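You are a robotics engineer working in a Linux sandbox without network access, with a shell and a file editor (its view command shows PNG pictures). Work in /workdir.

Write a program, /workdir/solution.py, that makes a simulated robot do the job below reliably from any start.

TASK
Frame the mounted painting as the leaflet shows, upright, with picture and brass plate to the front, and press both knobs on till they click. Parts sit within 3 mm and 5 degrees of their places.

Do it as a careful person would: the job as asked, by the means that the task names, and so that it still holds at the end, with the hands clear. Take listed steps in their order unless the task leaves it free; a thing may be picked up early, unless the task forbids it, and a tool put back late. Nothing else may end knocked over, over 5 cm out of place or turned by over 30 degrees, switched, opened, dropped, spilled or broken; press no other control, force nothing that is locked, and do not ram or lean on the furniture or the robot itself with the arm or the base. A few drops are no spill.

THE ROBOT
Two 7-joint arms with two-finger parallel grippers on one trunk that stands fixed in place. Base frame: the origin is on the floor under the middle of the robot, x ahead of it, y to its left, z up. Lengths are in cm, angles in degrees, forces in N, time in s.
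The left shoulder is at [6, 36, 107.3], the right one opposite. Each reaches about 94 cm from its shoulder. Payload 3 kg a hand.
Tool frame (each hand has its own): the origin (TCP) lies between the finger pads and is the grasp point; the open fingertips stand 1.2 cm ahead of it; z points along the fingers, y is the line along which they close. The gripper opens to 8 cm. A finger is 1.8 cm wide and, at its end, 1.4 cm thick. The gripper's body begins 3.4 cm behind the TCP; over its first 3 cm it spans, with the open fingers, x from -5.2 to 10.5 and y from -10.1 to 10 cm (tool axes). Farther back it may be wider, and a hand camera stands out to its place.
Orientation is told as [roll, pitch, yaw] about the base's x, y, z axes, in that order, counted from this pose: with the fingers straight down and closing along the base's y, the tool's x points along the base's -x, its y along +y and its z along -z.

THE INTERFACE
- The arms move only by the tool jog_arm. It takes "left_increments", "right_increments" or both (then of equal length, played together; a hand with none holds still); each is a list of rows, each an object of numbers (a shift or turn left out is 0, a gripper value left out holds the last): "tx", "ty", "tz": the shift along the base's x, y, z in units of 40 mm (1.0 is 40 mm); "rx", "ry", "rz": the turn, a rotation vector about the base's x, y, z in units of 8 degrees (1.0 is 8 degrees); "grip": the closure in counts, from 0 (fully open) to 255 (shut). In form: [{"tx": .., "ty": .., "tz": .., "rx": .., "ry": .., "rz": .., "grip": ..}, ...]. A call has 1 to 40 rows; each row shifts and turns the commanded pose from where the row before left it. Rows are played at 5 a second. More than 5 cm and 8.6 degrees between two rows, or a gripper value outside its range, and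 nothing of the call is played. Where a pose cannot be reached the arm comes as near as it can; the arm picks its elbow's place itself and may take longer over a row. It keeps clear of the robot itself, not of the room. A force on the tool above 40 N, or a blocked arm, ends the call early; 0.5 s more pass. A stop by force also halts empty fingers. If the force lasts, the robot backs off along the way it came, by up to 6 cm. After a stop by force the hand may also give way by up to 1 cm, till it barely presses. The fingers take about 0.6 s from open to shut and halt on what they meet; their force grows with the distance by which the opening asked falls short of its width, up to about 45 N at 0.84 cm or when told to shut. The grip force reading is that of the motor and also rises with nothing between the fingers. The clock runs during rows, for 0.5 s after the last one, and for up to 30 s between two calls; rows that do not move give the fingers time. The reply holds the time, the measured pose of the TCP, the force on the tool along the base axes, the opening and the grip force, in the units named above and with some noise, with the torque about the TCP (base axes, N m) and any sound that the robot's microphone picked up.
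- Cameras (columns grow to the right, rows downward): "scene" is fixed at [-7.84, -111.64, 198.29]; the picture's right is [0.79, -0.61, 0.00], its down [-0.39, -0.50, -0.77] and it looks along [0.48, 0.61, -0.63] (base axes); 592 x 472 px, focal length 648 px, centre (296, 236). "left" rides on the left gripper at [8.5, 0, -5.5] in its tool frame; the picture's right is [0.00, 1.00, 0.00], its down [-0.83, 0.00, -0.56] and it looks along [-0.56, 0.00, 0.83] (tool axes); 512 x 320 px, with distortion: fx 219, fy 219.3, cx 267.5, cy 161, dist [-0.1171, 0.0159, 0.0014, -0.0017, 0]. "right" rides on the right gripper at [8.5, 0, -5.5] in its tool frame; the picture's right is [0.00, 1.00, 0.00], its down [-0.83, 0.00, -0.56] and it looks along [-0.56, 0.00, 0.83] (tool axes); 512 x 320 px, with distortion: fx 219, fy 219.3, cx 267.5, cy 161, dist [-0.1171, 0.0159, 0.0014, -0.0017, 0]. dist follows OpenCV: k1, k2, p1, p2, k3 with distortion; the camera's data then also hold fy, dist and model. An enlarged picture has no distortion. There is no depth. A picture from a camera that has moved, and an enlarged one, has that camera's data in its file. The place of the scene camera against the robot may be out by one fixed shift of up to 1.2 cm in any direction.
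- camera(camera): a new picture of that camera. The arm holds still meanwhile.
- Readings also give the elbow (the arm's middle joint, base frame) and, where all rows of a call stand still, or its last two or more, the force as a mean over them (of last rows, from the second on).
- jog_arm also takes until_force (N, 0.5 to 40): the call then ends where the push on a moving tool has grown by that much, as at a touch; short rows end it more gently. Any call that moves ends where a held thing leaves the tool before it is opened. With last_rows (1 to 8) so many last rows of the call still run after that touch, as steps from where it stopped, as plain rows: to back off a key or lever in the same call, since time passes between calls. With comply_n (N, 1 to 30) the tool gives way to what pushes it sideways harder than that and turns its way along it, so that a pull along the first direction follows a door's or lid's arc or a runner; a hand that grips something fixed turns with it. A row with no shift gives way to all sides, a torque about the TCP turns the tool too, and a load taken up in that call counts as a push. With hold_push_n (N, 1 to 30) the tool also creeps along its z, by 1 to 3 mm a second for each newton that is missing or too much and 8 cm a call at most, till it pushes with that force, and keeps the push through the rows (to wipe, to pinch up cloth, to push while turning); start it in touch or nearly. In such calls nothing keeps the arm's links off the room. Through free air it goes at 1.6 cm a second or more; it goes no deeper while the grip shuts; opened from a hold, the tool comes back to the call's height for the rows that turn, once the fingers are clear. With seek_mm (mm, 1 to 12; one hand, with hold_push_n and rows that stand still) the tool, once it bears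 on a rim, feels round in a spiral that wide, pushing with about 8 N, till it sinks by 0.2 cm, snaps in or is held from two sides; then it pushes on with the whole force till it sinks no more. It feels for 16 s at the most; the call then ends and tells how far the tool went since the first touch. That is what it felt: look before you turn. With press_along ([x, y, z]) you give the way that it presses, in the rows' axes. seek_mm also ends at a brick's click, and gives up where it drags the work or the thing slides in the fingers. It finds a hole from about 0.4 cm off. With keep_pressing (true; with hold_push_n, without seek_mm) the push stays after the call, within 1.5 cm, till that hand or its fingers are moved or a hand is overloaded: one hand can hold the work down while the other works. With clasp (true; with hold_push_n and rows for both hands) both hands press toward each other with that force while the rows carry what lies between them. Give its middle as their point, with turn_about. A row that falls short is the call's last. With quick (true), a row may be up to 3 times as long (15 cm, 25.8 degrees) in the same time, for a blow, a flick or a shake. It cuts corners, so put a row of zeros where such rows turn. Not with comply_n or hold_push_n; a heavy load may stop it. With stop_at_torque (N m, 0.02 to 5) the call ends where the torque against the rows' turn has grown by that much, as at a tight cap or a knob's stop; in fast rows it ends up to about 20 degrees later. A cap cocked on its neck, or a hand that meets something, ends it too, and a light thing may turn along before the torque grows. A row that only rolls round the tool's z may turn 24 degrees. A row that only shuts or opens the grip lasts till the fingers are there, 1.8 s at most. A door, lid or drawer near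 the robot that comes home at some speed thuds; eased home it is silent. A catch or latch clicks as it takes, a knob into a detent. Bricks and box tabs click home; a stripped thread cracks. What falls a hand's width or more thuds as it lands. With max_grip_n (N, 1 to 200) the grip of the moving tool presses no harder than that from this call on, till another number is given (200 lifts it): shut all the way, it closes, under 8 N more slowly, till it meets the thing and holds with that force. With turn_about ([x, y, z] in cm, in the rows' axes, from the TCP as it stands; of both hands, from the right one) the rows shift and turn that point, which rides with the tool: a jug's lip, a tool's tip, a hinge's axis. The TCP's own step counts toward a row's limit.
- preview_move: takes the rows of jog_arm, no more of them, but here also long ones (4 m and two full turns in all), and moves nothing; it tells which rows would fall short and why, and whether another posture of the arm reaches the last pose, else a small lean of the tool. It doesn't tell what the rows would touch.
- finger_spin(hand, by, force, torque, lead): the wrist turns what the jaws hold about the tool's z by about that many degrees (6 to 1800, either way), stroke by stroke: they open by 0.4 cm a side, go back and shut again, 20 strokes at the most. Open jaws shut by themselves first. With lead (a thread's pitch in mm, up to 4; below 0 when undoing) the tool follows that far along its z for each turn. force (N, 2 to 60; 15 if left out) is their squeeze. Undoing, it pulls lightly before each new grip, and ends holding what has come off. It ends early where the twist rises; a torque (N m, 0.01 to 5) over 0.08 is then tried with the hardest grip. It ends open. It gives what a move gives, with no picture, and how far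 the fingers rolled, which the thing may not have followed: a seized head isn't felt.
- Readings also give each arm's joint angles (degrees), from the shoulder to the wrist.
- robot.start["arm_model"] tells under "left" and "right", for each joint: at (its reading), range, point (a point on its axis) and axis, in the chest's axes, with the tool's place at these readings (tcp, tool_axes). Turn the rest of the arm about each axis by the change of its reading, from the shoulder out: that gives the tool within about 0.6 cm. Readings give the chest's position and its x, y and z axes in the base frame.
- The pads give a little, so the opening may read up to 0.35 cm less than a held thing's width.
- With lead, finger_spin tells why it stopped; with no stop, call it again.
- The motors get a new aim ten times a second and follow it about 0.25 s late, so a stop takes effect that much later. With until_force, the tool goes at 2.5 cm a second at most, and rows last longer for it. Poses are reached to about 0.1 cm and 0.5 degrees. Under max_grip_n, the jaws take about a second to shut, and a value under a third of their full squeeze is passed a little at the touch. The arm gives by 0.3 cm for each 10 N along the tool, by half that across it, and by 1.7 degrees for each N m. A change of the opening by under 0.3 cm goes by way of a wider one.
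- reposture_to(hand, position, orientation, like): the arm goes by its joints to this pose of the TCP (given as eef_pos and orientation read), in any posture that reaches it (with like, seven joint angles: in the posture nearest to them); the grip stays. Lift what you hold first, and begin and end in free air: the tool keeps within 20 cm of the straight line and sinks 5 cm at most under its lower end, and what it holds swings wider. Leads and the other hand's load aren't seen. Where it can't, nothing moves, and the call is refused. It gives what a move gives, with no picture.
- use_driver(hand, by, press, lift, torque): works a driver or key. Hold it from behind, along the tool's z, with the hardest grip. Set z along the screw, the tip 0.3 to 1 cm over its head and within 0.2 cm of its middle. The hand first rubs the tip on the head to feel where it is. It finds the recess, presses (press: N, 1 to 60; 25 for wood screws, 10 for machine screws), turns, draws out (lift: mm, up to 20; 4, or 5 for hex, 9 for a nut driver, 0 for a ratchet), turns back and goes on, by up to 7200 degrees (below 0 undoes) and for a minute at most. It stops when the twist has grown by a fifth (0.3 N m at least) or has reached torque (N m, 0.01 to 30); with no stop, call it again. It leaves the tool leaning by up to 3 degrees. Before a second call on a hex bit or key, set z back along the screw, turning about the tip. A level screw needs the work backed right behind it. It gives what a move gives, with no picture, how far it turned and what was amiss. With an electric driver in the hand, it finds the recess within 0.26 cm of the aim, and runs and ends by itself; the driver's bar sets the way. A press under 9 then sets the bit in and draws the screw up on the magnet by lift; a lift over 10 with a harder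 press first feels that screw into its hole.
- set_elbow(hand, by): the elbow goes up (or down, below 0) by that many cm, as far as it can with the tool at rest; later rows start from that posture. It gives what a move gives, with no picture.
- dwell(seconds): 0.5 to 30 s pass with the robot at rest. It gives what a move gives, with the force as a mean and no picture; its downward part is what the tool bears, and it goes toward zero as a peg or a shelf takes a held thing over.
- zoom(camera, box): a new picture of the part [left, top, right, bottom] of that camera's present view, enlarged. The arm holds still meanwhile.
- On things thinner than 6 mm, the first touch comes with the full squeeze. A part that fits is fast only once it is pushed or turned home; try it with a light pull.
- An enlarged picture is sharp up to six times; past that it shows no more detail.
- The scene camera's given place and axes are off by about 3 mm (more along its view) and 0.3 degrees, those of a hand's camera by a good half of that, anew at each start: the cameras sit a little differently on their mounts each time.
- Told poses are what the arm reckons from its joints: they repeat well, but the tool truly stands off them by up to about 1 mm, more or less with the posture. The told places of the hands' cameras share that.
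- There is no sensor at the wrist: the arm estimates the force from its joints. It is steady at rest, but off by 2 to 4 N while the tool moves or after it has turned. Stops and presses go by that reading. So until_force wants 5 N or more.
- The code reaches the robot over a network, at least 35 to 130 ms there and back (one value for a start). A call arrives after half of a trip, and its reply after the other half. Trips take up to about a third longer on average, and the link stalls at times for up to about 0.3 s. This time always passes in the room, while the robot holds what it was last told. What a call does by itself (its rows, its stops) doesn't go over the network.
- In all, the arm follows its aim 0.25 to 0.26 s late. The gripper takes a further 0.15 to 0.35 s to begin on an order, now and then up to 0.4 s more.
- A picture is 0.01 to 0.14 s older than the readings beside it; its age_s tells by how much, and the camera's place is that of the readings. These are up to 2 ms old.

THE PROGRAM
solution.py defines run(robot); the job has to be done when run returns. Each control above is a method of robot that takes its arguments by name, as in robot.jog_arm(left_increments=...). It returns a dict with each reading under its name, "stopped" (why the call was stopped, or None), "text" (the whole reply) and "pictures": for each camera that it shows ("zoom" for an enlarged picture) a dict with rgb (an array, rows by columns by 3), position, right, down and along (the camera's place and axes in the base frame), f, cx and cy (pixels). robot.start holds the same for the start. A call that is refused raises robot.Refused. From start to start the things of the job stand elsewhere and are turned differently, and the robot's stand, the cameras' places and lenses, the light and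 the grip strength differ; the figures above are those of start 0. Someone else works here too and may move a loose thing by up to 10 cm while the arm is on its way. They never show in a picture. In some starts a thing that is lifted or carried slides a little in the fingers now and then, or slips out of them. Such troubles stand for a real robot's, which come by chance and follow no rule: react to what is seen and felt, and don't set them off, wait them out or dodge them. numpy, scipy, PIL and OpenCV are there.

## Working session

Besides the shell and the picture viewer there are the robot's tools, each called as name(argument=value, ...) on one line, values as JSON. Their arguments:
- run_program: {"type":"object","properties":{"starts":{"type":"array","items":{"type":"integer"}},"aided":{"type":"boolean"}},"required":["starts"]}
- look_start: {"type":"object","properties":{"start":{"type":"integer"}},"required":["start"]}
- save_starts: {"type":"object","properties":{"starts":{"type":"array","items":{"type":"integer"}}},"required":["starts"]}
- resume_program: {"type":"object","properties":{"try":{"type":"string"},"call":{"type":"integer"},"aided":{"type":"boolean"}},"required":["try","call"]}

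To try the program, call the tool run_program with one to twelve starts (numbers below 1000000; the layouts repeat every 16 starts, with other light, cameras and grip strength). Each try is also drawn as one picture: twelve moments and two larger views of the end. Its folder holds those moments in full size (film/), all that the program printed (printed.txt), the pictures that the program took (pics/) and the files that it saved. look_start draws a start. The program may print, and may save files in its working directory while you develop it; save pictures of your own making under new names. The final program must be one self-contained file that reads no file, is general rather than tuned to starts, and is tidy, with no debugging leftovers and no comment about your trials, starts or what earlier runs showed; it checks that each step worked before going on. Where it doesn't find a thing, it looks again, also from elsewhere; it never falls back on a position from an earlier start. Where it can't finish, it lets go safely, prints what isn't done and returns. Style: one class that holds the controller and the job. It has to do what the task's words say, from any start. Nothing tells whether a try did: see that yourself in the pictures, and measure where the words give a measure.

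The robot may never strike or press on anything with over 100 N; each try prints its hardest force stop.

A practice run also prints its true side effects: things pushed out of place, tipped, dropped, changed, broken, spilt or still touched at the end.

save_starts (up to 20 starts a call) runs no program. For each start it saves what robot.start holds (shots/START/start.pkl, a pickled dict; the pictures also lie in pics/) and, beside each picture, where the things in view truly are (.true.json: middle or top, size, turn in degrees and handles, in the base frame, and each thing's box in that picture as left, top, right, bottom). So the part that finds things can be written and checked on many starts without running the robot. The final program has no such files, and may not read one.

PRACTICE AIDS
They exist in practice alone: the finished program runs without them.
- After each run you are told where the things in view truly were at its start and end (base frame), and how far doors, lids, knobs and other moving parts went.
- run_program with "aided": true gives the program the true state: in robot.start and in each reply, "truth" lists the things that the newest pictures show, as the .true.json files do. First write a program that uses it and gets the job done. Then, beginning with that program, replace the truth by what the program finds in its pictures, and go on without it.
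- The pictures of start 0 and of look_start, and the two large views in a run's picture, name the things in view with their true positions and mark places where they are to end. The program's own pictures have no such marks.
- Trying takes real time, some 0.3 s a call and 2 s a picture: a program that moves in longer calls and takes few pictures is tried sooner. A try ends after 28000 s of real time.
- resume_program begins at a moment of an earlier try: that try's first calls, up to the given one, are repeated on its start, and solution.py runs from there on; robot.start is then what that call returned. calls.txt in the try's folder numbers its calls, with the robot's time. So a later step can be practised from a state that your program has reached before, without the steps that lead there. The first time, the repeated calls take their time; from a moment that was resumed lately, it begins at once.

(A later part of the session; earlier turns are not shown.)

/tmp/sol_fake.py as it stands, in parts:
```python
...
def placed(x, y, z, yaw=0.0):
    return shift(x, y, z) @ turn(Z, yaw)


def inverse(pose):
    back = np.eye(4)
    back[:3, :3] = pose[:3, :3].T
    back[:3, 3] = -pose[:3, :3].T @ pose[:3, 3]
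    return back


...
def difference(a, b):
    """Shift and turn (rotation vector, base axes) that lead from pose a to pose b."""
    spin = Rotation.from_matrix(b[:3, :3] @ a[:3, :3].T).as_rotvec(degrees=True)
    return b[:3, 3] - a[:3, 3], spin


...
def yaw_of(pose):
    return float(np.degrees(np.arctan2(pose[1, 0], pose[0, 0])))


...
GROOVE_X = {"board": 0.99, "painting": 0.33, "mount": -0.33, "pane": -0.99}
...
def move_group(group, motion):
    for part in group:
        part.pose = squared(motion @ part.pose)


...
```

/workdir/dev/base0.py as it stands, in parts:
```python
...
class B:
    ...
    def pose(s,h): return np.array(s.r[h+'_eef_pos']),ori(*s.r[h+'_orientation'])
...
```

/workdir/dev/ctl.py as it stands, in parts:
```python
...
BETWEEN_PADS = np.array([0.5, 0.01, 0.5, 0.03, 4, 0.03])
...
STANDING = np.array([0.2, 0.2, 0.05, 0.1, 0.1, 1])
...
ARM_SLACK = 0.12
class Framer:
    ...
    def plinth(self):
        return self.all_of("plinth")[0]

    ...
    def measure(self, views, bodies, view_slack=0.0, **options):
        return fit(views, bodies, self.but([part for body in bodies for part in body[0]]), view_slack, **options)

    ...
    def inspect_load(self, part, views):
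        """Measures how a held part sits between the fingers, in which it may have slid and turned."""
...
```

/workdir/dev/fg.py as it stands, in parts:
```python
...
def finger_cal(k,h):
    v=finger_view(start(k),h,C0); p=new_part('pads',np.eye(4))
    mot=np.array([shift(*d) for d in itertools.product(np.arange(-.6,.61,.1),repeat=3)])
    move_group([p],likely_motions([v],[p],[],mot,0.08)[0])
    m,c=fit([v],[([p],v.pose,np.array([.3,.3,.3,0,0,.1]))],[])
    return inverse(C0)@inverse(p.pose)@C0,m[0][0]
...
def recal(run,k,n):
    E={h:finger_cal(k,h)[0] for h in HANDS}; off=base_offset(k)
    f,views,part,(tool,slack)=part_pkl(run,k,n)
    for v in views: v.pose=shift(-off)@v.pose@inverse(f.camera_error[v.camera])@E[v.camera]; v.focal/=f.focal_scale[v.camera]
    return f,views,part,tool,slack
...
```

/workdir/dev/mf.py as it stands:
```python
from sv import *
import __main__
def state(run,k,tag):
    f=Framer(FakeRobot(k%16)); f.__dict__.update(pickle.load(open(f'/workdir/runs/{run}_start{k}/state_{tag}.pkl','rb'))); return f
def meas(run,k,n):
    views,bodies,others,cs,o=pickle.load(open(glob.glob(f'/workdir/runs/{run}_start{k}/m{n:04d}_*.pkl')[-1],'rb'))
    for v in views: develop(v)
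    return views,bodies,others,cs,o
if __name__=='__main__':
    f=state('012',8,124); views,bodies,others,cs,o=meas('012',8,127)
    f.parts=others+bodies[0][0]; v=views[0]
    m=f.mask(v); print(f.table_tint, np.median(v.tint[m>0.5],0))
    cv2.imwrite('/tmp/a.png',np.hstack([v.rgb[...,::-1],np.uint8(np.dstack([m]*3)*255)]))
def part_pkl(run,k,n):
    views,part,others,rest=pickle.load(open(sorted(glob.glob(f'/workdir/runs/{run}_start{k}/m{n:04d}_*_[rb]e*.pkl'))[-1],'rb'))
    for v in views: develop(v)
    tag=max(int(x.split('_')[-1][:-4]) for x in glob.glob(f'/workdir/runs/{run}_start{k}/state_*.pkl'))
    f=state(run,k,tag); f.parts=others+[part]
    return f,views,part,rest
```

```bash
cd /workdir/dev; sed -i 's/m,c=fit(\[v\],\[(\[p\],v.pose/m=fit([v],[([p],v.pose/' fg.py; cat > k.py <<'E'
from fg import *
import functools
finger_cal=functools.cache(finger_cal); import fg; fg.finger_cal=finger_cal
np.set_printoptions(precision=2)
for run,k in [('018',48),('018',50),('018',59),('017',41)][int(sys.argv[1])::2]:
    print('start',k); prev=None; cnt={}
    for fn in sorted(glob.glob(f'/workdir/runs/{run}_start{k}/m0*_best.pkl')):
        n=int(os.path.basename(fn)[1:5]); kind=fn.split('_')[-2]
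        cnt[kind]=cnt.get(kind,0)+1
        if cnt[kind]>(14 if kind in('mount','pane') else 3): continue
        f,views,part,tool,slack=recal(run,k,n)
        if slack[0]!=0.5 or part.holder is None or len(views)<2: continue
        if prev and prev[0]==kind and kind in GROOVE_X: part.in_hand=prev[1]
        f.tool=lambda h: tool
        old=f.best_fit; Q=[]
        f.best_fit=lambda *a: Q.append(old(*a)) or Q[-1]
        f.inspect_load(part,views); g0=inverse(part.in_hand)
        fr=f.frame; before=placed(*f.plinth.pose[:3,3],yaw_of(f.plinth.pose)); move_group(fr,before@inverse(f.plinth.pose)); v0=views[0].pose
        m=f.measure(views,[([part],tool,BETWEEN_PADS),(fr,before,STANDING)],(ARM_SLACK,0))
        part.in_hand=inverse(tool)@part.pose; g=inverse(part.in_hand); prev=kind,part.in_hand
        print('  ',n,kind,round(Q[0],2),g0[:3,3],g[:3,3],'piv',round(float(np.degrees(g[1,2])),1),[round(x[0],2) for x in m],'frame',f.plinth.pose[:3,3],round(yaw_of(f.plinth.pose),1),'cam',difference(v0,views[0].pose)[0])
E
(python3 k.py 0 > /tmp/f1.txt 2>&1 & python3 k.py 1 > /tmp/f2.txt 2>&1; wait); cat /tmp/f1.txt /tmp/f2.txt | sed 's/np.float64//g; s/  */ /g'
```

```text
start 48
 208 post 0.94 [ 0. 0.05 17.56] [ 0.01 0.11 17.48] piv -0.9 [(1.0), (1.0)] frame [64.59 -6.28 77.35] 3.3 cam [-0.17 0.06 0.16]
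 338 board 1.08 [-0. 0.06 15.92] [-0. 0.08 15.92] piv -0.4 [(1.0), (0.96)] frame [64.73 -6.52 77.43] 3.6 cam [-0.01 -0.01 -0.02]
 342 board 1.08 [-0. 0.1 15.93] [-0. 0.12 15.94] piv -0.4 [(1.0), (0.92)] frame [64.71 -6.51 77.44] 3.5 cam [ 0.01 -0.02 0.01]
 351 board 1.08 [-0. 0.09 15.93] [-0.01 0.15 15.91] piv -0.5 [(1.0), (0.92)] frame [64.73 -6.52 77.44] 3.5 cam [ 0. -0.04 0.02]
 386 painting 1.07 [-0. 0.14 16.28] [-0. 0.11 15.95] piv 0.1 [(0.98), (0.93)] frame [64.61 -6.32 77.34] 3.5 cam [-0.07 0.06 0.37]
 390 painting 1.08 [-0. 0.13 16.25] [-0. 0.08 16.07] piv -0.1 [(0.98), (0.91)] frame [64.6 -6.24 77.22] 3.5 cam [-0.07 0.08 0.24]
 396 painting 1.06 [-0. 0.15 16.31] [-0. 0.11 16.05] piv 0.1 [(0.98), (0.9)] frame [64.61 -6.34 77.23] 3.4 cam [-0. 0.02 0.28]
 422 mount 1.08 [ 0. 0.08 15.92] [ 0. 0.23 15.91] piv -0.4 [(1.0), (0.94)] frame [64.69 -6.54 77.26] 3.5 cam [ 0.03 -0.1 0.08]
 426 mount 1.08 [ 0. 0.08 15.91] [-0. 0.28 15.94] piv -0.4 [(0.99), (0.96)] frame [64.73 -6.55 77.37] 3.5 cam [-0.02 -0.1 -0.05]
 441 mount 1.07 [-0. 0.08 15.91] [-0. 0.26 15.9 ] piv -0.5 [(0.99), (0.95)] frame [64.72 -6.53 77.41] 3.5 cam [-0.02 -0.11 -0.02]
 452 mount 1.08 [ 0. 0.09 15.92] [-0. 0.24 16.01] piv -0.5 [(0.96), (0.94)] frame [64.7 -6.52 77.41] 3.5 cam [ 0.03 -0.12 -0.12]
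 464 mount 1.07 [-0. 0.07 15.89] [-0. 0.15 15.89] piv -0.5 [(0.99), (0.96)] frame [64.69 -6.5 77.44] 3.5 cam [-0.02 -0.01 -0.01]
 485 mount 1.07 [ 0. 0.06 15.91] [ 0. 0.19 15.74] piv -0.2 [(0.99), (0.95)] frame [64.75 -6.45 77.42] 3.5 cam [ 0.03 -0.1 0.19]
 489 mount 0.9 [ 0. 0.07 15.95] [ 0. 0.25 15.99] piv -0.2 [(0.82), (0.95)] frame [64.73 -6.48 77.42] 3.5 cam [ 0.05 -0.14 -0.14]
 505 mount 0.89 [ 0. 0.08 15.95] [-0. 0.24 15.95] piv -0.3 [(0.81), (0.92)] frame [64.74 -6.45 77.46] 3.5 cam [ 0.05 -0.12 -0.1 ]
 519 mount 0.91 [ 0. 0.08 15.97] [-0. 0.2 16.01] piv -0.3 [(0.8), (0.93)] frame [64.72 -6.42 77.44] 3.4 cam [ 0.06 -0.11 -0.11]
 527 mount 0.89 [ 0. 0.08 15.96] [ 0. 0.24 15.99] piv -0.4 [(0.82), (0.94)] frame [64.71 -6.44 77.45] 3.5 cam [ 0.06 -0.14 -0.1 ]
 535 mount 0.89 [ 0. 0.07 15.96] [ 0. 0.23 15.83] piv -0.3 [(0.82), (0.91)] frame [64.74 -6.45 77.42] 3.4 cam [ 0.1 -0.12 0.12]
 550 mount 0.99 [ 0. 0.1 15.93] [-0. 0.27 15.94] piv -0.4 [(0.88), (0.92)] frame [64.73 -6.45 77.43] 3.5 cam [ 0.02 -0.13 -0.12]
 563 mount 0.88 [ 0. 0.1 15.98] [-0. 0.19 15.8 ] piv -0.3 [(0.8), (0.91)] frame [64.72 -6.44 77.44] 3.5 cam [ 0.04 -0.09 0.19]
 572 mount 1.06 [ 0. 0.07 15.89] [-0. 0.15 15.9 ] piv -0.4 [(0.98), (0.94)] frame [64.72 -6.43 77.44] 3.5 cam [-0.02 -0.02 -0.03]
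start 59
 212 post 0.78 [ 0. -0.2 17.62] [ 0.01 -0.05 17.39] piv -0.1 [(0.67), (0.88)] frame [64.49 -6.19 77.56] -1.4 cam [-0.12 0.1 0.26]
 339 board 1.07 [-0.01 2.69 16.07] [-0.01 2.83 15.97] piv -0.0 [(1.0), (0.99)] frame [64.43 -6.38 77.32] -1.3 cam [-0.06 -0.14 0.22]
 343 board 1.08 [-0. 2.66 16.01] [-0.01 2.83 15.94] piv 0.1 [(1.0), (0.98)] frame [64.43 -6.4 77.33] -1.3 cam [ 0.01 -0.18 0.25]
 349 board 1.08 [-0.01 2.72 16.05] [-0.01 2.83 15.94] piv 0.0 [(1.0), (1.0)] frame [64.42 -6.38 77.36] -1.1 cam [-0.01 -0.17 0.28]
 375 painting 1.07 [-0. 0.17 15.99] [-0. 0.04 15.81] piv 0.0 [(0.99), (0.97)] frame [64.51 -6.15 77.38] -1.1 cam [-0.05 0.08 0.19]
 379 painting 1.08 [-0. 0.19 16. ] [-0.01 0.07 15.87] piv 0.0 [(1.0), (0.97)] frame [64.48 -6.17 77.35] -1.2 cam [-0.04 0.07 0.16]
 390 painting 1.08 [ 0. 0.18 16. ] [-0.01 0.11 15.83] piv -0.1 [(1.0), (0.99)] frame [64.48 -6.17 77.4 ] -0.9 cam [0.04 0.01 0.17]
 417 mount 1.08 [-0. -0.43 15.84] [-0. -0.22 15.68] piv 0.1 [(1.0), (0.98)] frame [64.37 -6.37 77.41] -1.3 cam [-0.03 -0.17 0.24]
 420 mount 1.08 [-0. -0.44 15.83] [-0.01 -0.22 15.71] piv 0.1 [(1.0), (0.98)] frame [64.37 -6.36 77.37] -1.2 cam [-0.03 -0.14 0.21]
 432 mount 1.08 [-0. -0.43 15.83] [ 0. -0.19 15.76] piv 0.1 [(1.0), (0.96)] frame [64.38 -6.36 77.33] -1.4 cam [-0.02 -0.14 0.19]
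 437 mount 1.08 [ 0. -0.42 15.85] [ 0.01 -0.19 15.62] piv -0.2 [(1.0), (0.94)] frame [64.4 -6.38 77.34] -1.6 cam [-0.02 -0.2 0.18]
 442 mount 1.08 [ 0. -0.43 15.86] [ 0. -0.23 15.74] piv -0.2 [(1.0), (0.94)] frame [64.39 -6.38 77.36] -1.4 cam [-0.01 -0.2 0.12]
 447 mount 1.08 [-0. -0.46 15.86] [-0. -0.27 15.75] piv -1.0 [(1.0), (0.96)] frame [64.41 -6.37 77.34] -1.3 cam [-0.03 -0.17 0.18]
 452 mount 1.08 [-0. -0.42 15.84] [-0. -0.23 15.67] piv -2.0 [(1.0), (0.96)] frame [64.4 -6.36 77.34] -1.3 cam [-0.02 -0.19 0.13]
 471 mount 1.02 [-0.01 -0.33 15.84] [-0.02 -0.26 15.69] piv -2.1 [(0.98), (0.97)] frame [64.4 -6.36 77.33] -1.3 cam [-0.05 -0.08 0.18]
 475 mount 0.95 [-0.01 -0.3 15.82] [-0.01 -0.21 15.74] piv -2.2 [(0.92), (0.98)] frame [64.39 -6.36 77.35] -1.2 cam [-0.04 -0.08 0.13]
 487 mount 0.97 [-0.01 -0.33 15.84] [-0.01 -0.34 15.79] piv -2.0 [(0.89), (0.94)] frame [64.39 -6.33 77.41] -1.2 cam [-0.07 0.03 0.09]
 493 mount 1.02 [-0.01 -0.33 15.85] [-0.01 -0.28 15.6 ] piv -2.3 [(1.0), (0.97)] frame [64.41 -6.32 77.44] -1.3 cam [-0.06 -0.06 0.3 ]
 497 mount 0.94 [-0.01 -0.33 15.83] [-0.02 -0.23 15.71] piv -2.3 [(0.86), (1.0)] frame [64.42 -6.36 77.38] -1.3 cam [-0.03 -0.08 0.16]
 503 mount 0.85 [-0.01 -0.31 15.83] [-0.01 -0.26 15.51] piv -1.8 [(0.76), (0.63)] frame [64.37 -6.13 77.4 ] -1.1 cam [-0.09 -0.09 0.37]
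 632 pane 1.05 [-0. 0.22 15.94] [-0. 0.12 15.84] piv 0.4 [(0.97), (0.94)] frame [64.45 -4.85 77.35] -1.2 cam [-0.03 0.12 0.09]
 636 pane 1.05 [-0. 0.25 15.94] [-0.01 0.15 15.88] piv 0.3 [(0.97), (0.92)] frame [64.44 -4.85 77.35] -1.2 cam [-0.03 0.13 0.06]
 648 pane 1.04 [-0.01 0.31 15.95] [-0.02 0.21 15.78] piv 0.1 [(1.0), (0.97)] frame [64.45 -4.85 77.4 ] -1.0 cam [-0.03 0.04 0.16]
 675 rail 0.87 [-0.01 -0.12 1.59] [-0.02 0.09 1.54] piv 0.1 [(0.97), (0.97)] frame [64.35 -5.11 77.35] -1.4 cam [-0.08 -0.16 0.09]
 679 rail 0.88 [-0.01 -0.14 1.57] [-0.02 0.06 1.53] piv 0.2 [(0.97), (0.97)] frame [64.35 -5.07 77.35] -1.5 cam [-0.08 -0.12 0.08]
 688 rail 0.88 [-0.01 -0.14 1.58] [-0.01 0.06 1.56] piv -0.8 [(0.98), (0.97)] frame [64.35 -5.08 77.34] -1.5 cam [-0.09 -0.13 0.07]
start 50
 201 post 1.06 [-0. 0.11 17.43] [ 0. -0. 17.47] piv 0.2 [(0.99), (1.0)] frame [64.41 -6.44 77.26] 1.1 cam [-0.13 -0.11 0.05]
 299 board 1.08 [-0.01 0.09 16.13] [-0.02 -0.03 15.97] piv 0.1 [(1.0), (0.98)] frame [64.52 -6.34 77.27] 1.4 cam [-0.08 0.11 0.06]
 303 board 1.08 [-0.01 0.09 16.07] [-0.01 -0.03 15.96] piv 0.2 [(1.0), (0.94)] frame [64.52 -6.33 77.27] 1.4 cam [-0.01 0.1 0.09]
 317 board 1.08 [-0. 0.06 16.05] [-0.01 -0.02 15.99] piv 0.0 [(1.0), (0.93)] frame [64.51 -6.35 77.26] 1.4 cam [-0.04 0.09 0.08]
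 370 painting 1.08 [ 0. 0.07 16.06] [ 0. -0.17 16.1 ] piv -0.1 [(0.99), (0.97)] frame [64.61 -6.34 77.16] 1.1 cam [ 0.14 0.15 -0.01]
 374 painting 1.07 [ 0. 0.09 16.03] [ 0. -0.17 16.08] piv -0.2 [(0.97), (0.89)] frame [64.61 -6.37 77.21] 1.2 cam [ 0.17 0.17 -0.07]
 380 painting 0.98 [-0. 0.12 16.14] [-0. -0.15 16.21] piv -0.1 [(0.99), (0.93)] frame [64.57 -6.39 77.22] 1.0 cam [ 0.16 0.11 -0.13]
 404 mount 1.07 [-0.01 0.27 15.95] [-0.01 0.22 15.77] piv -0.1 [(0.99), (1.0)] frame [64.49 -6.32 77.31] 1.4 cam [-0.11 0.03 0.21]
 408 mount 1.05 [-0.01 0.24 15.89] [-0.01 0.22 15.79] piv -0.1 [(0.99), (0.98)] frame [64.49 -6.33 77.33] 1.3 cam [-0.11 0.02 0.19]
 413 mount 0.96 [-0.01 0.24 15.95] [-0.01 0.19 15.93] piv -0.0 [(0.99), (0.95)] frame [64.48 -6.33 77.3 ] 1.4 cam [-0.08 0.03 0.06]
 419 mount 0.97 [-0.01 0.23 15.94] [-0.01 0.18 15.84] piv -0.2 [(0.99), (0.98)] frame [64.47 -6.35 77.35] 1.4 cam [-0.09 0.04 0.14]
 446 pane 1.04 [ 0. -0.09 15.83] [ 0. -0.3 15.84] piv 0.3 [(0.98), (0.92)] frame [64.63 -6.39 77.23] 1.4 cam [ 0.1 0.15 -0.02]
 450 pane 1.06 [ 0. -0.08 16.03] [ 0. -0.28 16.11] piv 0.1 [(0.98), (0.89)] frame [64.62 -6.37 77.24] 1.4 cam [ 0.08 0.13 -0.07]
 460 pane 1.07 [ 0. -0.09 16.07] [ 0. -0.28 16.23] piv 0.7 [(0.98), (0.91)] frame [64.63 -6.39 77.22] 1.1 cam [ 0.08 0.14 -0.1 ]
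 475 pane 1.05 [ 0. -0.1 16.24] [ 0. -0.23 16.24] piv 1.0 [(0.98), (0.92)] frame [64.63 -6.41 77.2 ] 1.2 cam [0.05 0.04 0.03]
 485 pane 1.01 [-0. -0.02 15.87] [-0. -0.26 15.68] piv 1.2 [(0.96), (0.92)] frame [64.63 -6.4 77.18] 1.1 cam [ 0.07 0.11 -0.02]
 490 pane 1.05 [ 0. -0.06 15.87] [ 0. -0.22 15.96] piv 1.0 [(0.97), (0.9)] frame [64.64 -6.39 77.18] 1.2 cam [ 0.07 0.11 -0.07]
 500 pane 1.08 [ 0. -0.08 16.11] [ 0. -0.27 16.23] piv 1.7 [(0.98), (0.91)] frame [64.64 -6.4 77.19] 1.2 cam [ 0.08 0.13 -0.1 ]
 510 pane 1.0 [ 0. -0.07 16.21] [-0. -0.24 16.31] piv 2.0 [(1.0), (0.92)] frame [64.65 -6.39 77.2 ] 1.2 cam [ 0.08 0.13 -0.09]
 517 pane 1.03 [ 0. -0.09 15.61] [ 0. -0.24 15.38] piv 2.1 [(1.0), (0.82)] frame [64.65 -6.41 77.17] 1.3 cam [0.04 0.11 0.02]
 522 pane 1.08 [ 0. -0.11 15.48] [ 0. -0.27 15.5 ] piv 2.1 [(0.99), (0.91)] frame [64.64 -6.4 77.19] 1.3 cam [0. 0.09 0.04]
 531 pane 1.08 [ 0. -0.08 15.5 ] [ 0. -0.29 15.6 ] piv 2.4 [(1.0), (0.93)] frame [64.66 -6.39 77.19] 1.2 cam [ 0.09 0.14 -0.1 ]
 557 pane 1.06 [ 0. -0.22 15.85] [ 0. -0.32 15.77] piv 2.9 [(0.99), (0.91)] frame [64.66 -6.41 77.23] 1.4 cam [ 0.15 0.16 -0.04]
 561 pane 1.05 [ 0. -0.2 15.84] [ 0. -0.22 15.76] piv 2.6 [(0.93), (0.88)] frame [64.65 -6.41 77.26] 1.4 cam [ 0.19 0.17 -0.02]
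 573 pane 1.07 [ 0. -0.15 15.85] [ 0. -0.26 15.83] piv 2.6 [(0.95), (0.84)] frame [64.62 -6.4 77.26] 1.4 cam [ 0.16 0.17 -0.06]
start 41
 168 post 0.72 [-0. -0.23 17.37] [-0.01 -0.14 17.46] piv 0.5 [(0.77), (1.0)] frame [64.54 -5.84 77.29] 0.2 cam [-0.06 0.06 -0.04]
 307 board 1.08 [-0. -0.09 16.06] [-0.01 -0.11 15.9 ] piv 0.2 [(1.0), (0.99)] frame [64.51 -5.97 77.29] 0.4 cam [-0.02 -0.01 0.19]
 311 board 1.08 [-0. -0.1 16.05] [-0.01 -0.1 15.88] piv 0.1 [(1.0), (0.96)] frame [64.51 -5.93 77.31] 0.5 cam [ 0.02 -0.02 0.21]
 323 board 1.08 [-0. -0.1 16.01] [-0.01 -0.08 15.91] piv 0.1 [(0.96), (0.97)] frame [64.48 -5.97 77.28] 0.2 cam [ 0.02 -0.03 0.16]
 351 painting 1.07 [-0. -0.14 15.97] [-0. -0.14 15.98] piv 0.2 [(0.99), (0.99)] frame [64.53 -5.88 77.24] 0.3 cam [-0. 0.01 0.05]
 355 painting 1.07 [-0. -0.12 16.01] [-0. -0.14 16.01] piv 0.3 [(0.99), (0.98)] frame [64.54 -5.89 77.23] 0.3 cam [ 0.04 -0.01 0.03]
 362 painting 1.08 [ 0. -0.12 16.04] [-0. -0.14 16.03] piv 0.1 [(1.0), (0.98)] frame [64.55 -5.84 77.26] 0.2 cam [0.03 0.02 0.08]
 389 mount 0.97 [-0. -0.04 17.3 ] [-0. -0.03 17.16] piv 0.3 [(0.97), (0.97)] frame [64.5 -5.99 77.29] 0.5 cam [-0.01 -0.04 0.11]
 393 mount 1.06 [ 0. -0.05 17.31] [ 0. 0.01 17.15] piv 0.1 [(0.97), (0.94)] frame [64.5 -5.98 77.28] 0.5 cam [ 0.01 -0.05 0.19]
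 405 mount 1.07 [ 0. -0.03 17.3 ] [-0. 0.06 17.18] piv 0.1 [(0.98), (0.92)] frame [64.52 -6.01 77.23] 0.5 cam [ 0.01 -0.05 0.14]
 432 pane 1.08 [-0. 0.01 15.89] [-0.01 0.05 15.91] piv 0.2 [(1.0), (0.97)] frame [64.55 -5.89 77.25] 0.3 cam [ 0.02 -0.01 -0. ]
 436 pane 1.06 [-0. 0. 15.99] [-0. 0.04 16. ] piv 0.3 [(0.98), (0.92)] frame [64.54 -5.9 77.25] 0.3 cam [ 0.07 -0.04 0.01]
 447 pane 1.02 [-0.01 0.14 15.91] [-0.02 0.21 15.92] piv -0.7 [(0.94), (0.95)] frame [64.53 -5.86 77.29] 0.2 cam [ 0.03 -0.01 -0.02]
 473 rail 0.97 [-0.02 -0.07 1.55] [-0.04 -0.11 1.6 ] piv 0.0 [(0.97), (0.92)] frame [64.42 -5.83 77.26] 0.7 cam [-0.06 0.03 -0.03]
 477 rail 0.97 [-0.01 -0.08 1.84] [-0.01 -0.1 1.88] piv 0.2 [(0.96), (0.96)] frame [64.42 -5.86 77.25] 0.6 cam [-0.07 0.02 -0.02]
 488 rail 0.98 [-0. -0.09 1.82] [-0. -0.12 1.87] piv 0.2 [(0.96), (0.93)] frame [64.44 -5.86 77.24] 0.7 cam [-0.08 0.02 -0.03]
 514 knob 0.95 [0.03 0.06 1.49] [0.02 0.07 1.49] piv 0.4 [(0.93), (0.92)] frame [64.58 -5.91 77.37] 0.3 cam [-0.13 -0.03 -0.01]
 518 knob 1.05 [0.06 0.1 1.46] [0.03 0.07 1.5 ] piv 0.2 [(0.95), (0.92)] frame [64.59 -5.92 77.36] 0.5 cam [-0.11 -0.05 -0.03]
```

```bash
cd /workdir/dev && ls -la && wc -l geo.py ctl.py dbg.py && cat build.sh && sh build.sh dbg.py && wc -l ../solution.py && python3 -c "import ast;ast.parse(open('../solution.py').read())"
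```

```text
total 740
drwxr-xr-x 2 agent agent  4096 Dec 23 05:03 .
drwxr-xr-x 8 agent agent  4096 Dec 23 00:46 ..
-rw-r--r-- 1 agent agent  3362 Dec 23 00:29 base0.py
-rw-r--r-- 1 agent agent    96 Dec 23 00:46 build.sh
-rw-r--r-- 1 agent agent 78008 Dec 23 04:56 ctl.py
-rw-r--r-- 1 agent agent 50539 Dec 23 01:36 ctl_v1.py
-rw-r--r-- 1 agent agent 58751 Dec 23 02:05 ctl_v2.py
-rw-r--r-- 1 agent agent 63954 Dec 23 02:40 ctl_v3.py
-rw-r--r-- 1 agent agent 69847 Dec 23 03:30 ctl_v4.py
-rw-r--r-- 1 agent agent 77789 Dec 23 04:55 ctl_v5.py
-rw-r--r-- 1 agent agent  8345 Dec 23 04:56 dbg.py
-rw-r--r-- 1 agent agent  8289 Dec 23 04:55 dbg_v5.py
-rw-r--r-- 1 agent agent  9753 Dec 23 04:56 e1.py
-rw-r--r-- 1 agent agent  1845 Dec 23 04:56 e2.py
-rw-r--r-- 1 agent agent   694 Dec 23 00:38 e3.py
-rw-r--r-- 1 agent agent  1425 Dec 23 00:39 e4.py
-rw-r--r-- 1 agent agent   105 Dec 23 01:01 e_survey.py
-rw-r--r-- 1 agent agent   246 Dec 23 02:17 ed.py
-rw-r--r-- 1 agent agent  5301 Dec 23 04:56 fake.py
-rw-r--r-- 1 agent agent  3315 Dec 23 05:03 fg.py
-rw-r--r-- 1 agent agent 28544 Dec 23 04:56 geo.py
-rw-r--r-- 1 agent agent 26877 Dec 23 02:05 geo_v2.py
-rw-r--r-- 1 agent agent 27915 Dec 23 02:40 geo_v3.py
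-rw-r--r-- 1 agent agent 27937 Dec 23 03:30 geo_v4.py
-rw-r--r-- 1 agent agent 27993 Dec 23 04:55 geo_v5.py
-rw-r--r-- 1 agent agent  1137 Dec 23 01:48 grv.py
-rw-r--r-- 1 agent agent  1439 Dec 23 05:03 k.py
-rw-r--r-- 1 agent agent  3064 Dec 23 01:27 lay0.pkl
-rw-r--r-- 1 agent agent  3064 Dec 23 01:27 lay1.pkl
-rw-r--r-- 1 agent agent  3064 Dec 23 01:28 lay10.pkl
-rw-r--r-- 1 agent agent  3064 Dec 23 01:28 lay11.pkl
-rw-r--r-- 1 agent agent  3064 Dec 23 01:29 lay12.pkl
-rw-r--r-- 1 agent agent  3064 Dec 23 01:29 lay13.pkl
-rw-r--r-- 1 agent agent  3064 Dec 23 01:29 lay14.pkl
-rw-r--r-- 1 agent agent  3064 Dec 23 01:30 lay15.pkl
-rw-r--r-- 1 agent agent  3064 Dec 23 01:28 lay2.pkl
-rw-r--r-- 1 agent agent  3064 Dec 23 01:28 lay3.pkl
-rw-r--r-- 1 agent agent  3064 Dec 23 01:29 lay4.pkl
-rw-r--r-- 1 agent agent  3064 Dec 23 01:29 lay5.pkl
-rw-r--r-- 1 agent agent  3064 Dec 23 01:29 lay6.pkl
-rw-r--r-- 1 agent agent  3064 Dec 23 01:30 lay7.pkl
-rw-r--r-- 1 agent agent  3064 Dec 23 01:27 lay8.pkl
-rw-r--r-- 1 agent agent  3064 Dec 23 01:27 lay9.pkl
-rwxr-xr-x 1 agent agent   295 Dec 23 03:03 lg
-rw-r--r-- 1 agent agent  1042 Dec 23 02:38 mf.py
-rw-r--r-- 1 agent agent   505 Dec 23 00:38 ov.py
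-rw-r--r-- 1 agent agent   850 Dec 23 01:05 see1.py
-rw-r--r-- 1 agent agent  1245 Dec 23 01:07 see2.py
-rw-r--r-- 1 agent agent   624 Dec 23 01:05 sv.py
-rw-r--r-- 1 agent agent   633 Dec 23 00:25 tl.py
-rw-r--r-- 1 agent agent  1049 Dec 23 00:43 tl2.py
-rw-r--r-- 1 agent agent  2079 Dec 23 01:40 why.py
-rw-r--r-- 1 agent agent  1108 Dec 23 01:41 why2.py
   596 geo.py
  1382 ctl.py
   127 dbg.py
  2105 total
cd /workdir/dev; cat geo.py ctl.py $1 $2 > ../solution.py; python3 -m py_compile ../solution.py
2105 ../solution.py
```

```bash
cd /workdir/dev && cat dbg.py
```

```text
import pickle, time, traceback, warnings
warnings.filterwarnings('ignore')
np.set_printoptions(precision=2, suppress=True, linewidth=200)
TN={'frame plinth':'plinth','grooved post':'post','clear pane':'pane','window mount':'mount','mounted painting':'painting','backing board':'board','top rail':'rail','brass knob':'knob','slotted block':'block','framing leaflet':'leaflet'}
LOG=[]
class Dbg(Framer):
    n=0; nm=0; truth=None; quiet=False
    def log(s,*a):
        LOG.append(f"[{s.n} {s.reading['time']:.0f}s] "+' '.join(map(str,a))+'\n'); open('log.txt','a').write(LOG[-1])
    def send(s,control,**a):
        try: r=Framer.send(s,control,**a)
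        except s.robot.Refused as e:
            s.log('REFUSED',control,e); raise
        s.n+=1
        ex=[l for l in r['text'].split('\n') if not l.startswith(('left_','right_','time','chest','left joints','right joints','stops so far'))]
        if control in('jog_arm','reposture_to','dwell'):
            h=a.get('hand') or ('left' if 'left_increments' in a else 'right')
            if ex or 'until_force' in a or 'hold_push_n' in a: s.log('   ',control[:3],h,{k:v for k,v in a.items() if k in('until_force','hold_push_n')},r[h+'_eef_pos'],'F',r[h+'_force'],'w',r[h+'_grip_width'],[e[:110] for e in ex])
            if 'passed its limit' in r['text'] or 'thud' in r['text']: s.log('NOTE',ex)
            if control=='reposture_to' and np.abs(s.angles(h)-a['like']).max()>12: s.log('POSTURE off',s.angles(h),np.array(a['like']))
        if control=='zoom' and 'truth' in r:
            s.truth=s.truth or {}
            for t in r['truth']: s.truth[(TN.get(t['name']),)+tuple(t['centre'])]=(s.n,t)
            s.last_truth=r['truth']
        return r
    def measure(s,views,bodies,camera_slack=0.0,**o):
        if s.quiet: return Framer.measure(s,views,bodies,camera_slack,**o)
        pre=pickle.dumps(([SimpleNamespace(**{k:v for k,v in vars(w).items() if k not in('lab','tint')}) for w in views],bodies,s.but([p for b in bodies for p in b[0]]),camera_slack,o))
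        old=[b[0][0].pose for b in bodies]; vp=[w.pose for w in views]
        res=Framer.measure(s,views,bodies,camera_slack,**o); s.nm+=1
        name=f'm{s.n:04d}_{s.nm:03d}_{bodies[0][0][0].kind}'.replace(' ','')
        open(name+'.pkl','wb').write(pre)
        allp=s.parts; ims=[]
        for w in views:
            im=w.rgb[:,:,::-1].copy()
            for k,b in enumerate(bodies):
                P,_,_=edge_points(w,b[0],s.but(b[0]),12.)
                for u in project(w,P): cv2.circle(im,(int(u[0]*8),int(u[1]*8)),6,[(255,0,255),(255,255,0),(0,255,255),(255,0,0)][k%4],-1,cv2.LINE_AA,3)
            ims.append(im)
        cv2.imwrite(name+'.jpg',np.hstack(ims) if len(ims)<4 else np.vstack([np.hstack((ims+[ims[0]*0]*2)[i:i+3]) for i in range(0,len(ims),3)]),[1,92])
        s.log('  fit',name,[(b[0][0].kind,round(float(m[0]),2),m[1],np.r_[difference(o_,b[0][0].pose)]) for b,m,o_ in zip(bodies[:3],res,old)],[np.r_[difference(a,w.pose)] for a,w in zip(vp,views)][:1] if np.max(camera_slack)>0 else '')
        return res
    def take_hold(s,hand,part):
        Framer.take_hold(s,hand,part); g=inverse(part.in_hand)
        s.log('hold',hand,part.kind,'at',g[:3,3],'z',g[:3,2],'w',s.opening(hand),'tool',s.tool(hand)[:3,3],'q',s.angles(hand).round())
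    def settle(s,hand,goal,tip,**k):
        n=s.n; Framer.settle(s,hand,goal,tip,**k)
        s.log('  settled',s.n-n,'miss',apply(s.tool(hand),tip)-apply(goal,tip),difference(goal,s.tool(hand))[1])
    def try_entry(s,part,seat,aside):
        r=Framer.try_entry(s,part,seat,aside); P=inverse(s.plinth.pose@shift(seat[:3,3]))@part.pose
        s.log('TAP',part.kind,part.holder,aside,'in' if r else 'OUT','depth',round(s.depth(part,seat),2),'foot',apply(P,[0,0,-TENON*(part.kind=='post')])[:2],difference(s.plinth.pose@seat,part.pose)[1]); return r
    def calibrate(s,h):
        a=s.mount[h]; Framer.calibrate(s,h); s.log('CAL',h,np.r_[difference(np.eye(4),inverse(a)@s.mount[h])])
    def examine(s,k):
        a=k.pose; s.hush(Framer.examine,k); s.log('examined',k.kind,middle_of(k),'turned',round(distance(a,k.pose)[1]),'up',round(k.pose[2,2],1),getattr(s,'qs',[])[-6:]); s.qs=[]
    def match(s,*a):
        q=Framer.match(s,*a); s.qs=getattr(s,'qs',[])[-8:]+[round(float(q),2)]; return q
    def wedged(s,v):
        r=Framer.wedged(s,v)
        if r: s.log('NOTE wedged')
        return r
    def save(s,tag):
        pickle.dump({k:v for k,v in vars(s).items() if k not in('robot','reading')},open(f'state_{tag}.pkl','wb')); s.log('STATE',tag,'cpu',round(time.process_time()))
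    def install(s,part):
        s.save(f'{s.n}'); s.log('=== install',part.kind); Framer.install(s,part)
    def park(s,part,*k):
        s.log('=== park',part.kind,middle_of(part)); Framer.park(s,part,*k); s.log('parked',middle_of(part))
    def ribbing(s,*a):
        r=Framer.ribbing(s,*a); s.log('  ribbing',r); return r
    def slide_aside(s,p,k):
        s.log('=== slide',p.kind,middle_of(p)); Framer.slide_aside(s,p,k); s.log('slid',middle_of(p),yaw_of(p.pose))
    def grip(s,p,plan):
        if plan: s.log('  grip',p.kind,plan.hand,plan.approach[1:],plan.approach[0][:3,3],round(plan.cost,1))
        return Framer.grip(s,p,plan)
    def report(s,e):
        s.log('TROUBLE',e,[x.name for x in traceback.extract_tb(e.__traceback__) if x.name not in('run','work')]); s.trouble=getattr(s,'trouble',0)+1
        s.save(f'{s.n}')
        if s.trouble>=MAXT : raise SystemError('stop')
    def read_table(s,views):
        pickle.dump(([SimpleNamespace(**{k:v for k,v in vars(w).items() if k not in('lab','tint')}) for w in views],s.parts,s.table_tint),open(f'survey_{s.n}.pkl','wb'))
        s.quiet=True; Framer.read_table(s,views); s.quiet=False
        s.log('SURVEY',len(s.parts),[(p.kind,middle_of(p).round(1).tolist()) for p in s.loose()])
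    def hush(s,f,*a,**k):
        q,s.quiet=s.quiet,True
        try: return f(s,*a,**k)
        finally: s.quiet=q
    def draw(s,views,part,tag):
        s.nm+=1; name=f'm{s.n:04d}_{s.nm:03d}_{part.kind}_{tag}'; ims=[]
        for w in views:
            im=w.rgb[:,:,::-1].copy()
            for u in project(w,edge_points(w,[part],s.but([part]),12.)[0]): cv2.circle(im,(int(u[0]*8),int(u[1]*8)),6,(255,0,255),-1,cv2.LINE_AA,3)
            ims.append(im)
        cv2.imwrite(name+'.jpg',np.hstack(ims),[1,92]); return name
    def dump(s,views,part,*rest):
        return pickle.dumps(([SimpleNamespace(**{k:v for k,v in vars(w).items() if k not in('lab','tint')}) for w in views],part,s.but([part]),rest))
    def refind(s,part,views,*a):
        pre=s.dump(views,part,*a); old=part.pose
        try: s.hush(Framer.refind,part,views,*a)
        finally:
            name=s.draw(views,part,'refind'); open(name+'.pkl','wb').write(pre); new=part.pose
            q=s.hush(Framer.match,part,views,0,0); move_group(s.group_of(part),new@inverse(part.pose))
            s.log('  ',name,round(q,2),np.r_[difference(old,new)],'up',round(new[2,2],1))
    def best_fit(s,part,views,motions,frame,slack,*a):
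        pre=s.dump(views,part,frame,slack); old=part.pose
        q=s.hush(Framer.best_fit,part,views,motions,frame,slack,*a)
        name=s.draw(views,part,'best'); open(name+'.pkl','wb').write(pre)
        d=difference(inverse(frame)@old,inverse(frame)@part.pose)
        s.log('  ',name,round(q,2),np.r_[d],'NOTE slid' if part.holder and distance(old,part.pose)[0]>0.7 else '')
        return q
    def still_there(s,part,hand):
        group,before=s.group_of(part),part.pose; views=[s.photo(hand, corners_of(boxes_of(group)), 1.5)]
        share,count=s.hush(Framer.measure,views,[s.body(part)])[0]; d=difference(before,part.pose)
        s.log('  ',s.draw(views,part,'still'),round(share,2),count,np.r_[d]); move_group(group, before @ inverse(part.pose))
        return share > 0.45 or count < 15
    def press(s,p):
        s.log('NOTE press',p.kind); Framer.press(s,p)
    def check_seat(s,part,hand):
        r=Framer.check_seat(s,part,hand); s.log('seat',part.kind,np.array(r)); return r
MAXT=6
def run(robot):
    d=Dbg(robot)
    try: d.run()
    except SystemError: pass
    except Exception: d.log(traceback.format_exc())
    open('log.txt','w').write(''.join(LOG)); print(''.join(l[:160]+'\n'*(len(l)>160) for l in LOG if 'TROUBLE' in l or 'Traceback' in l or 'NOTE' in l),'undone',d.undone())
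```

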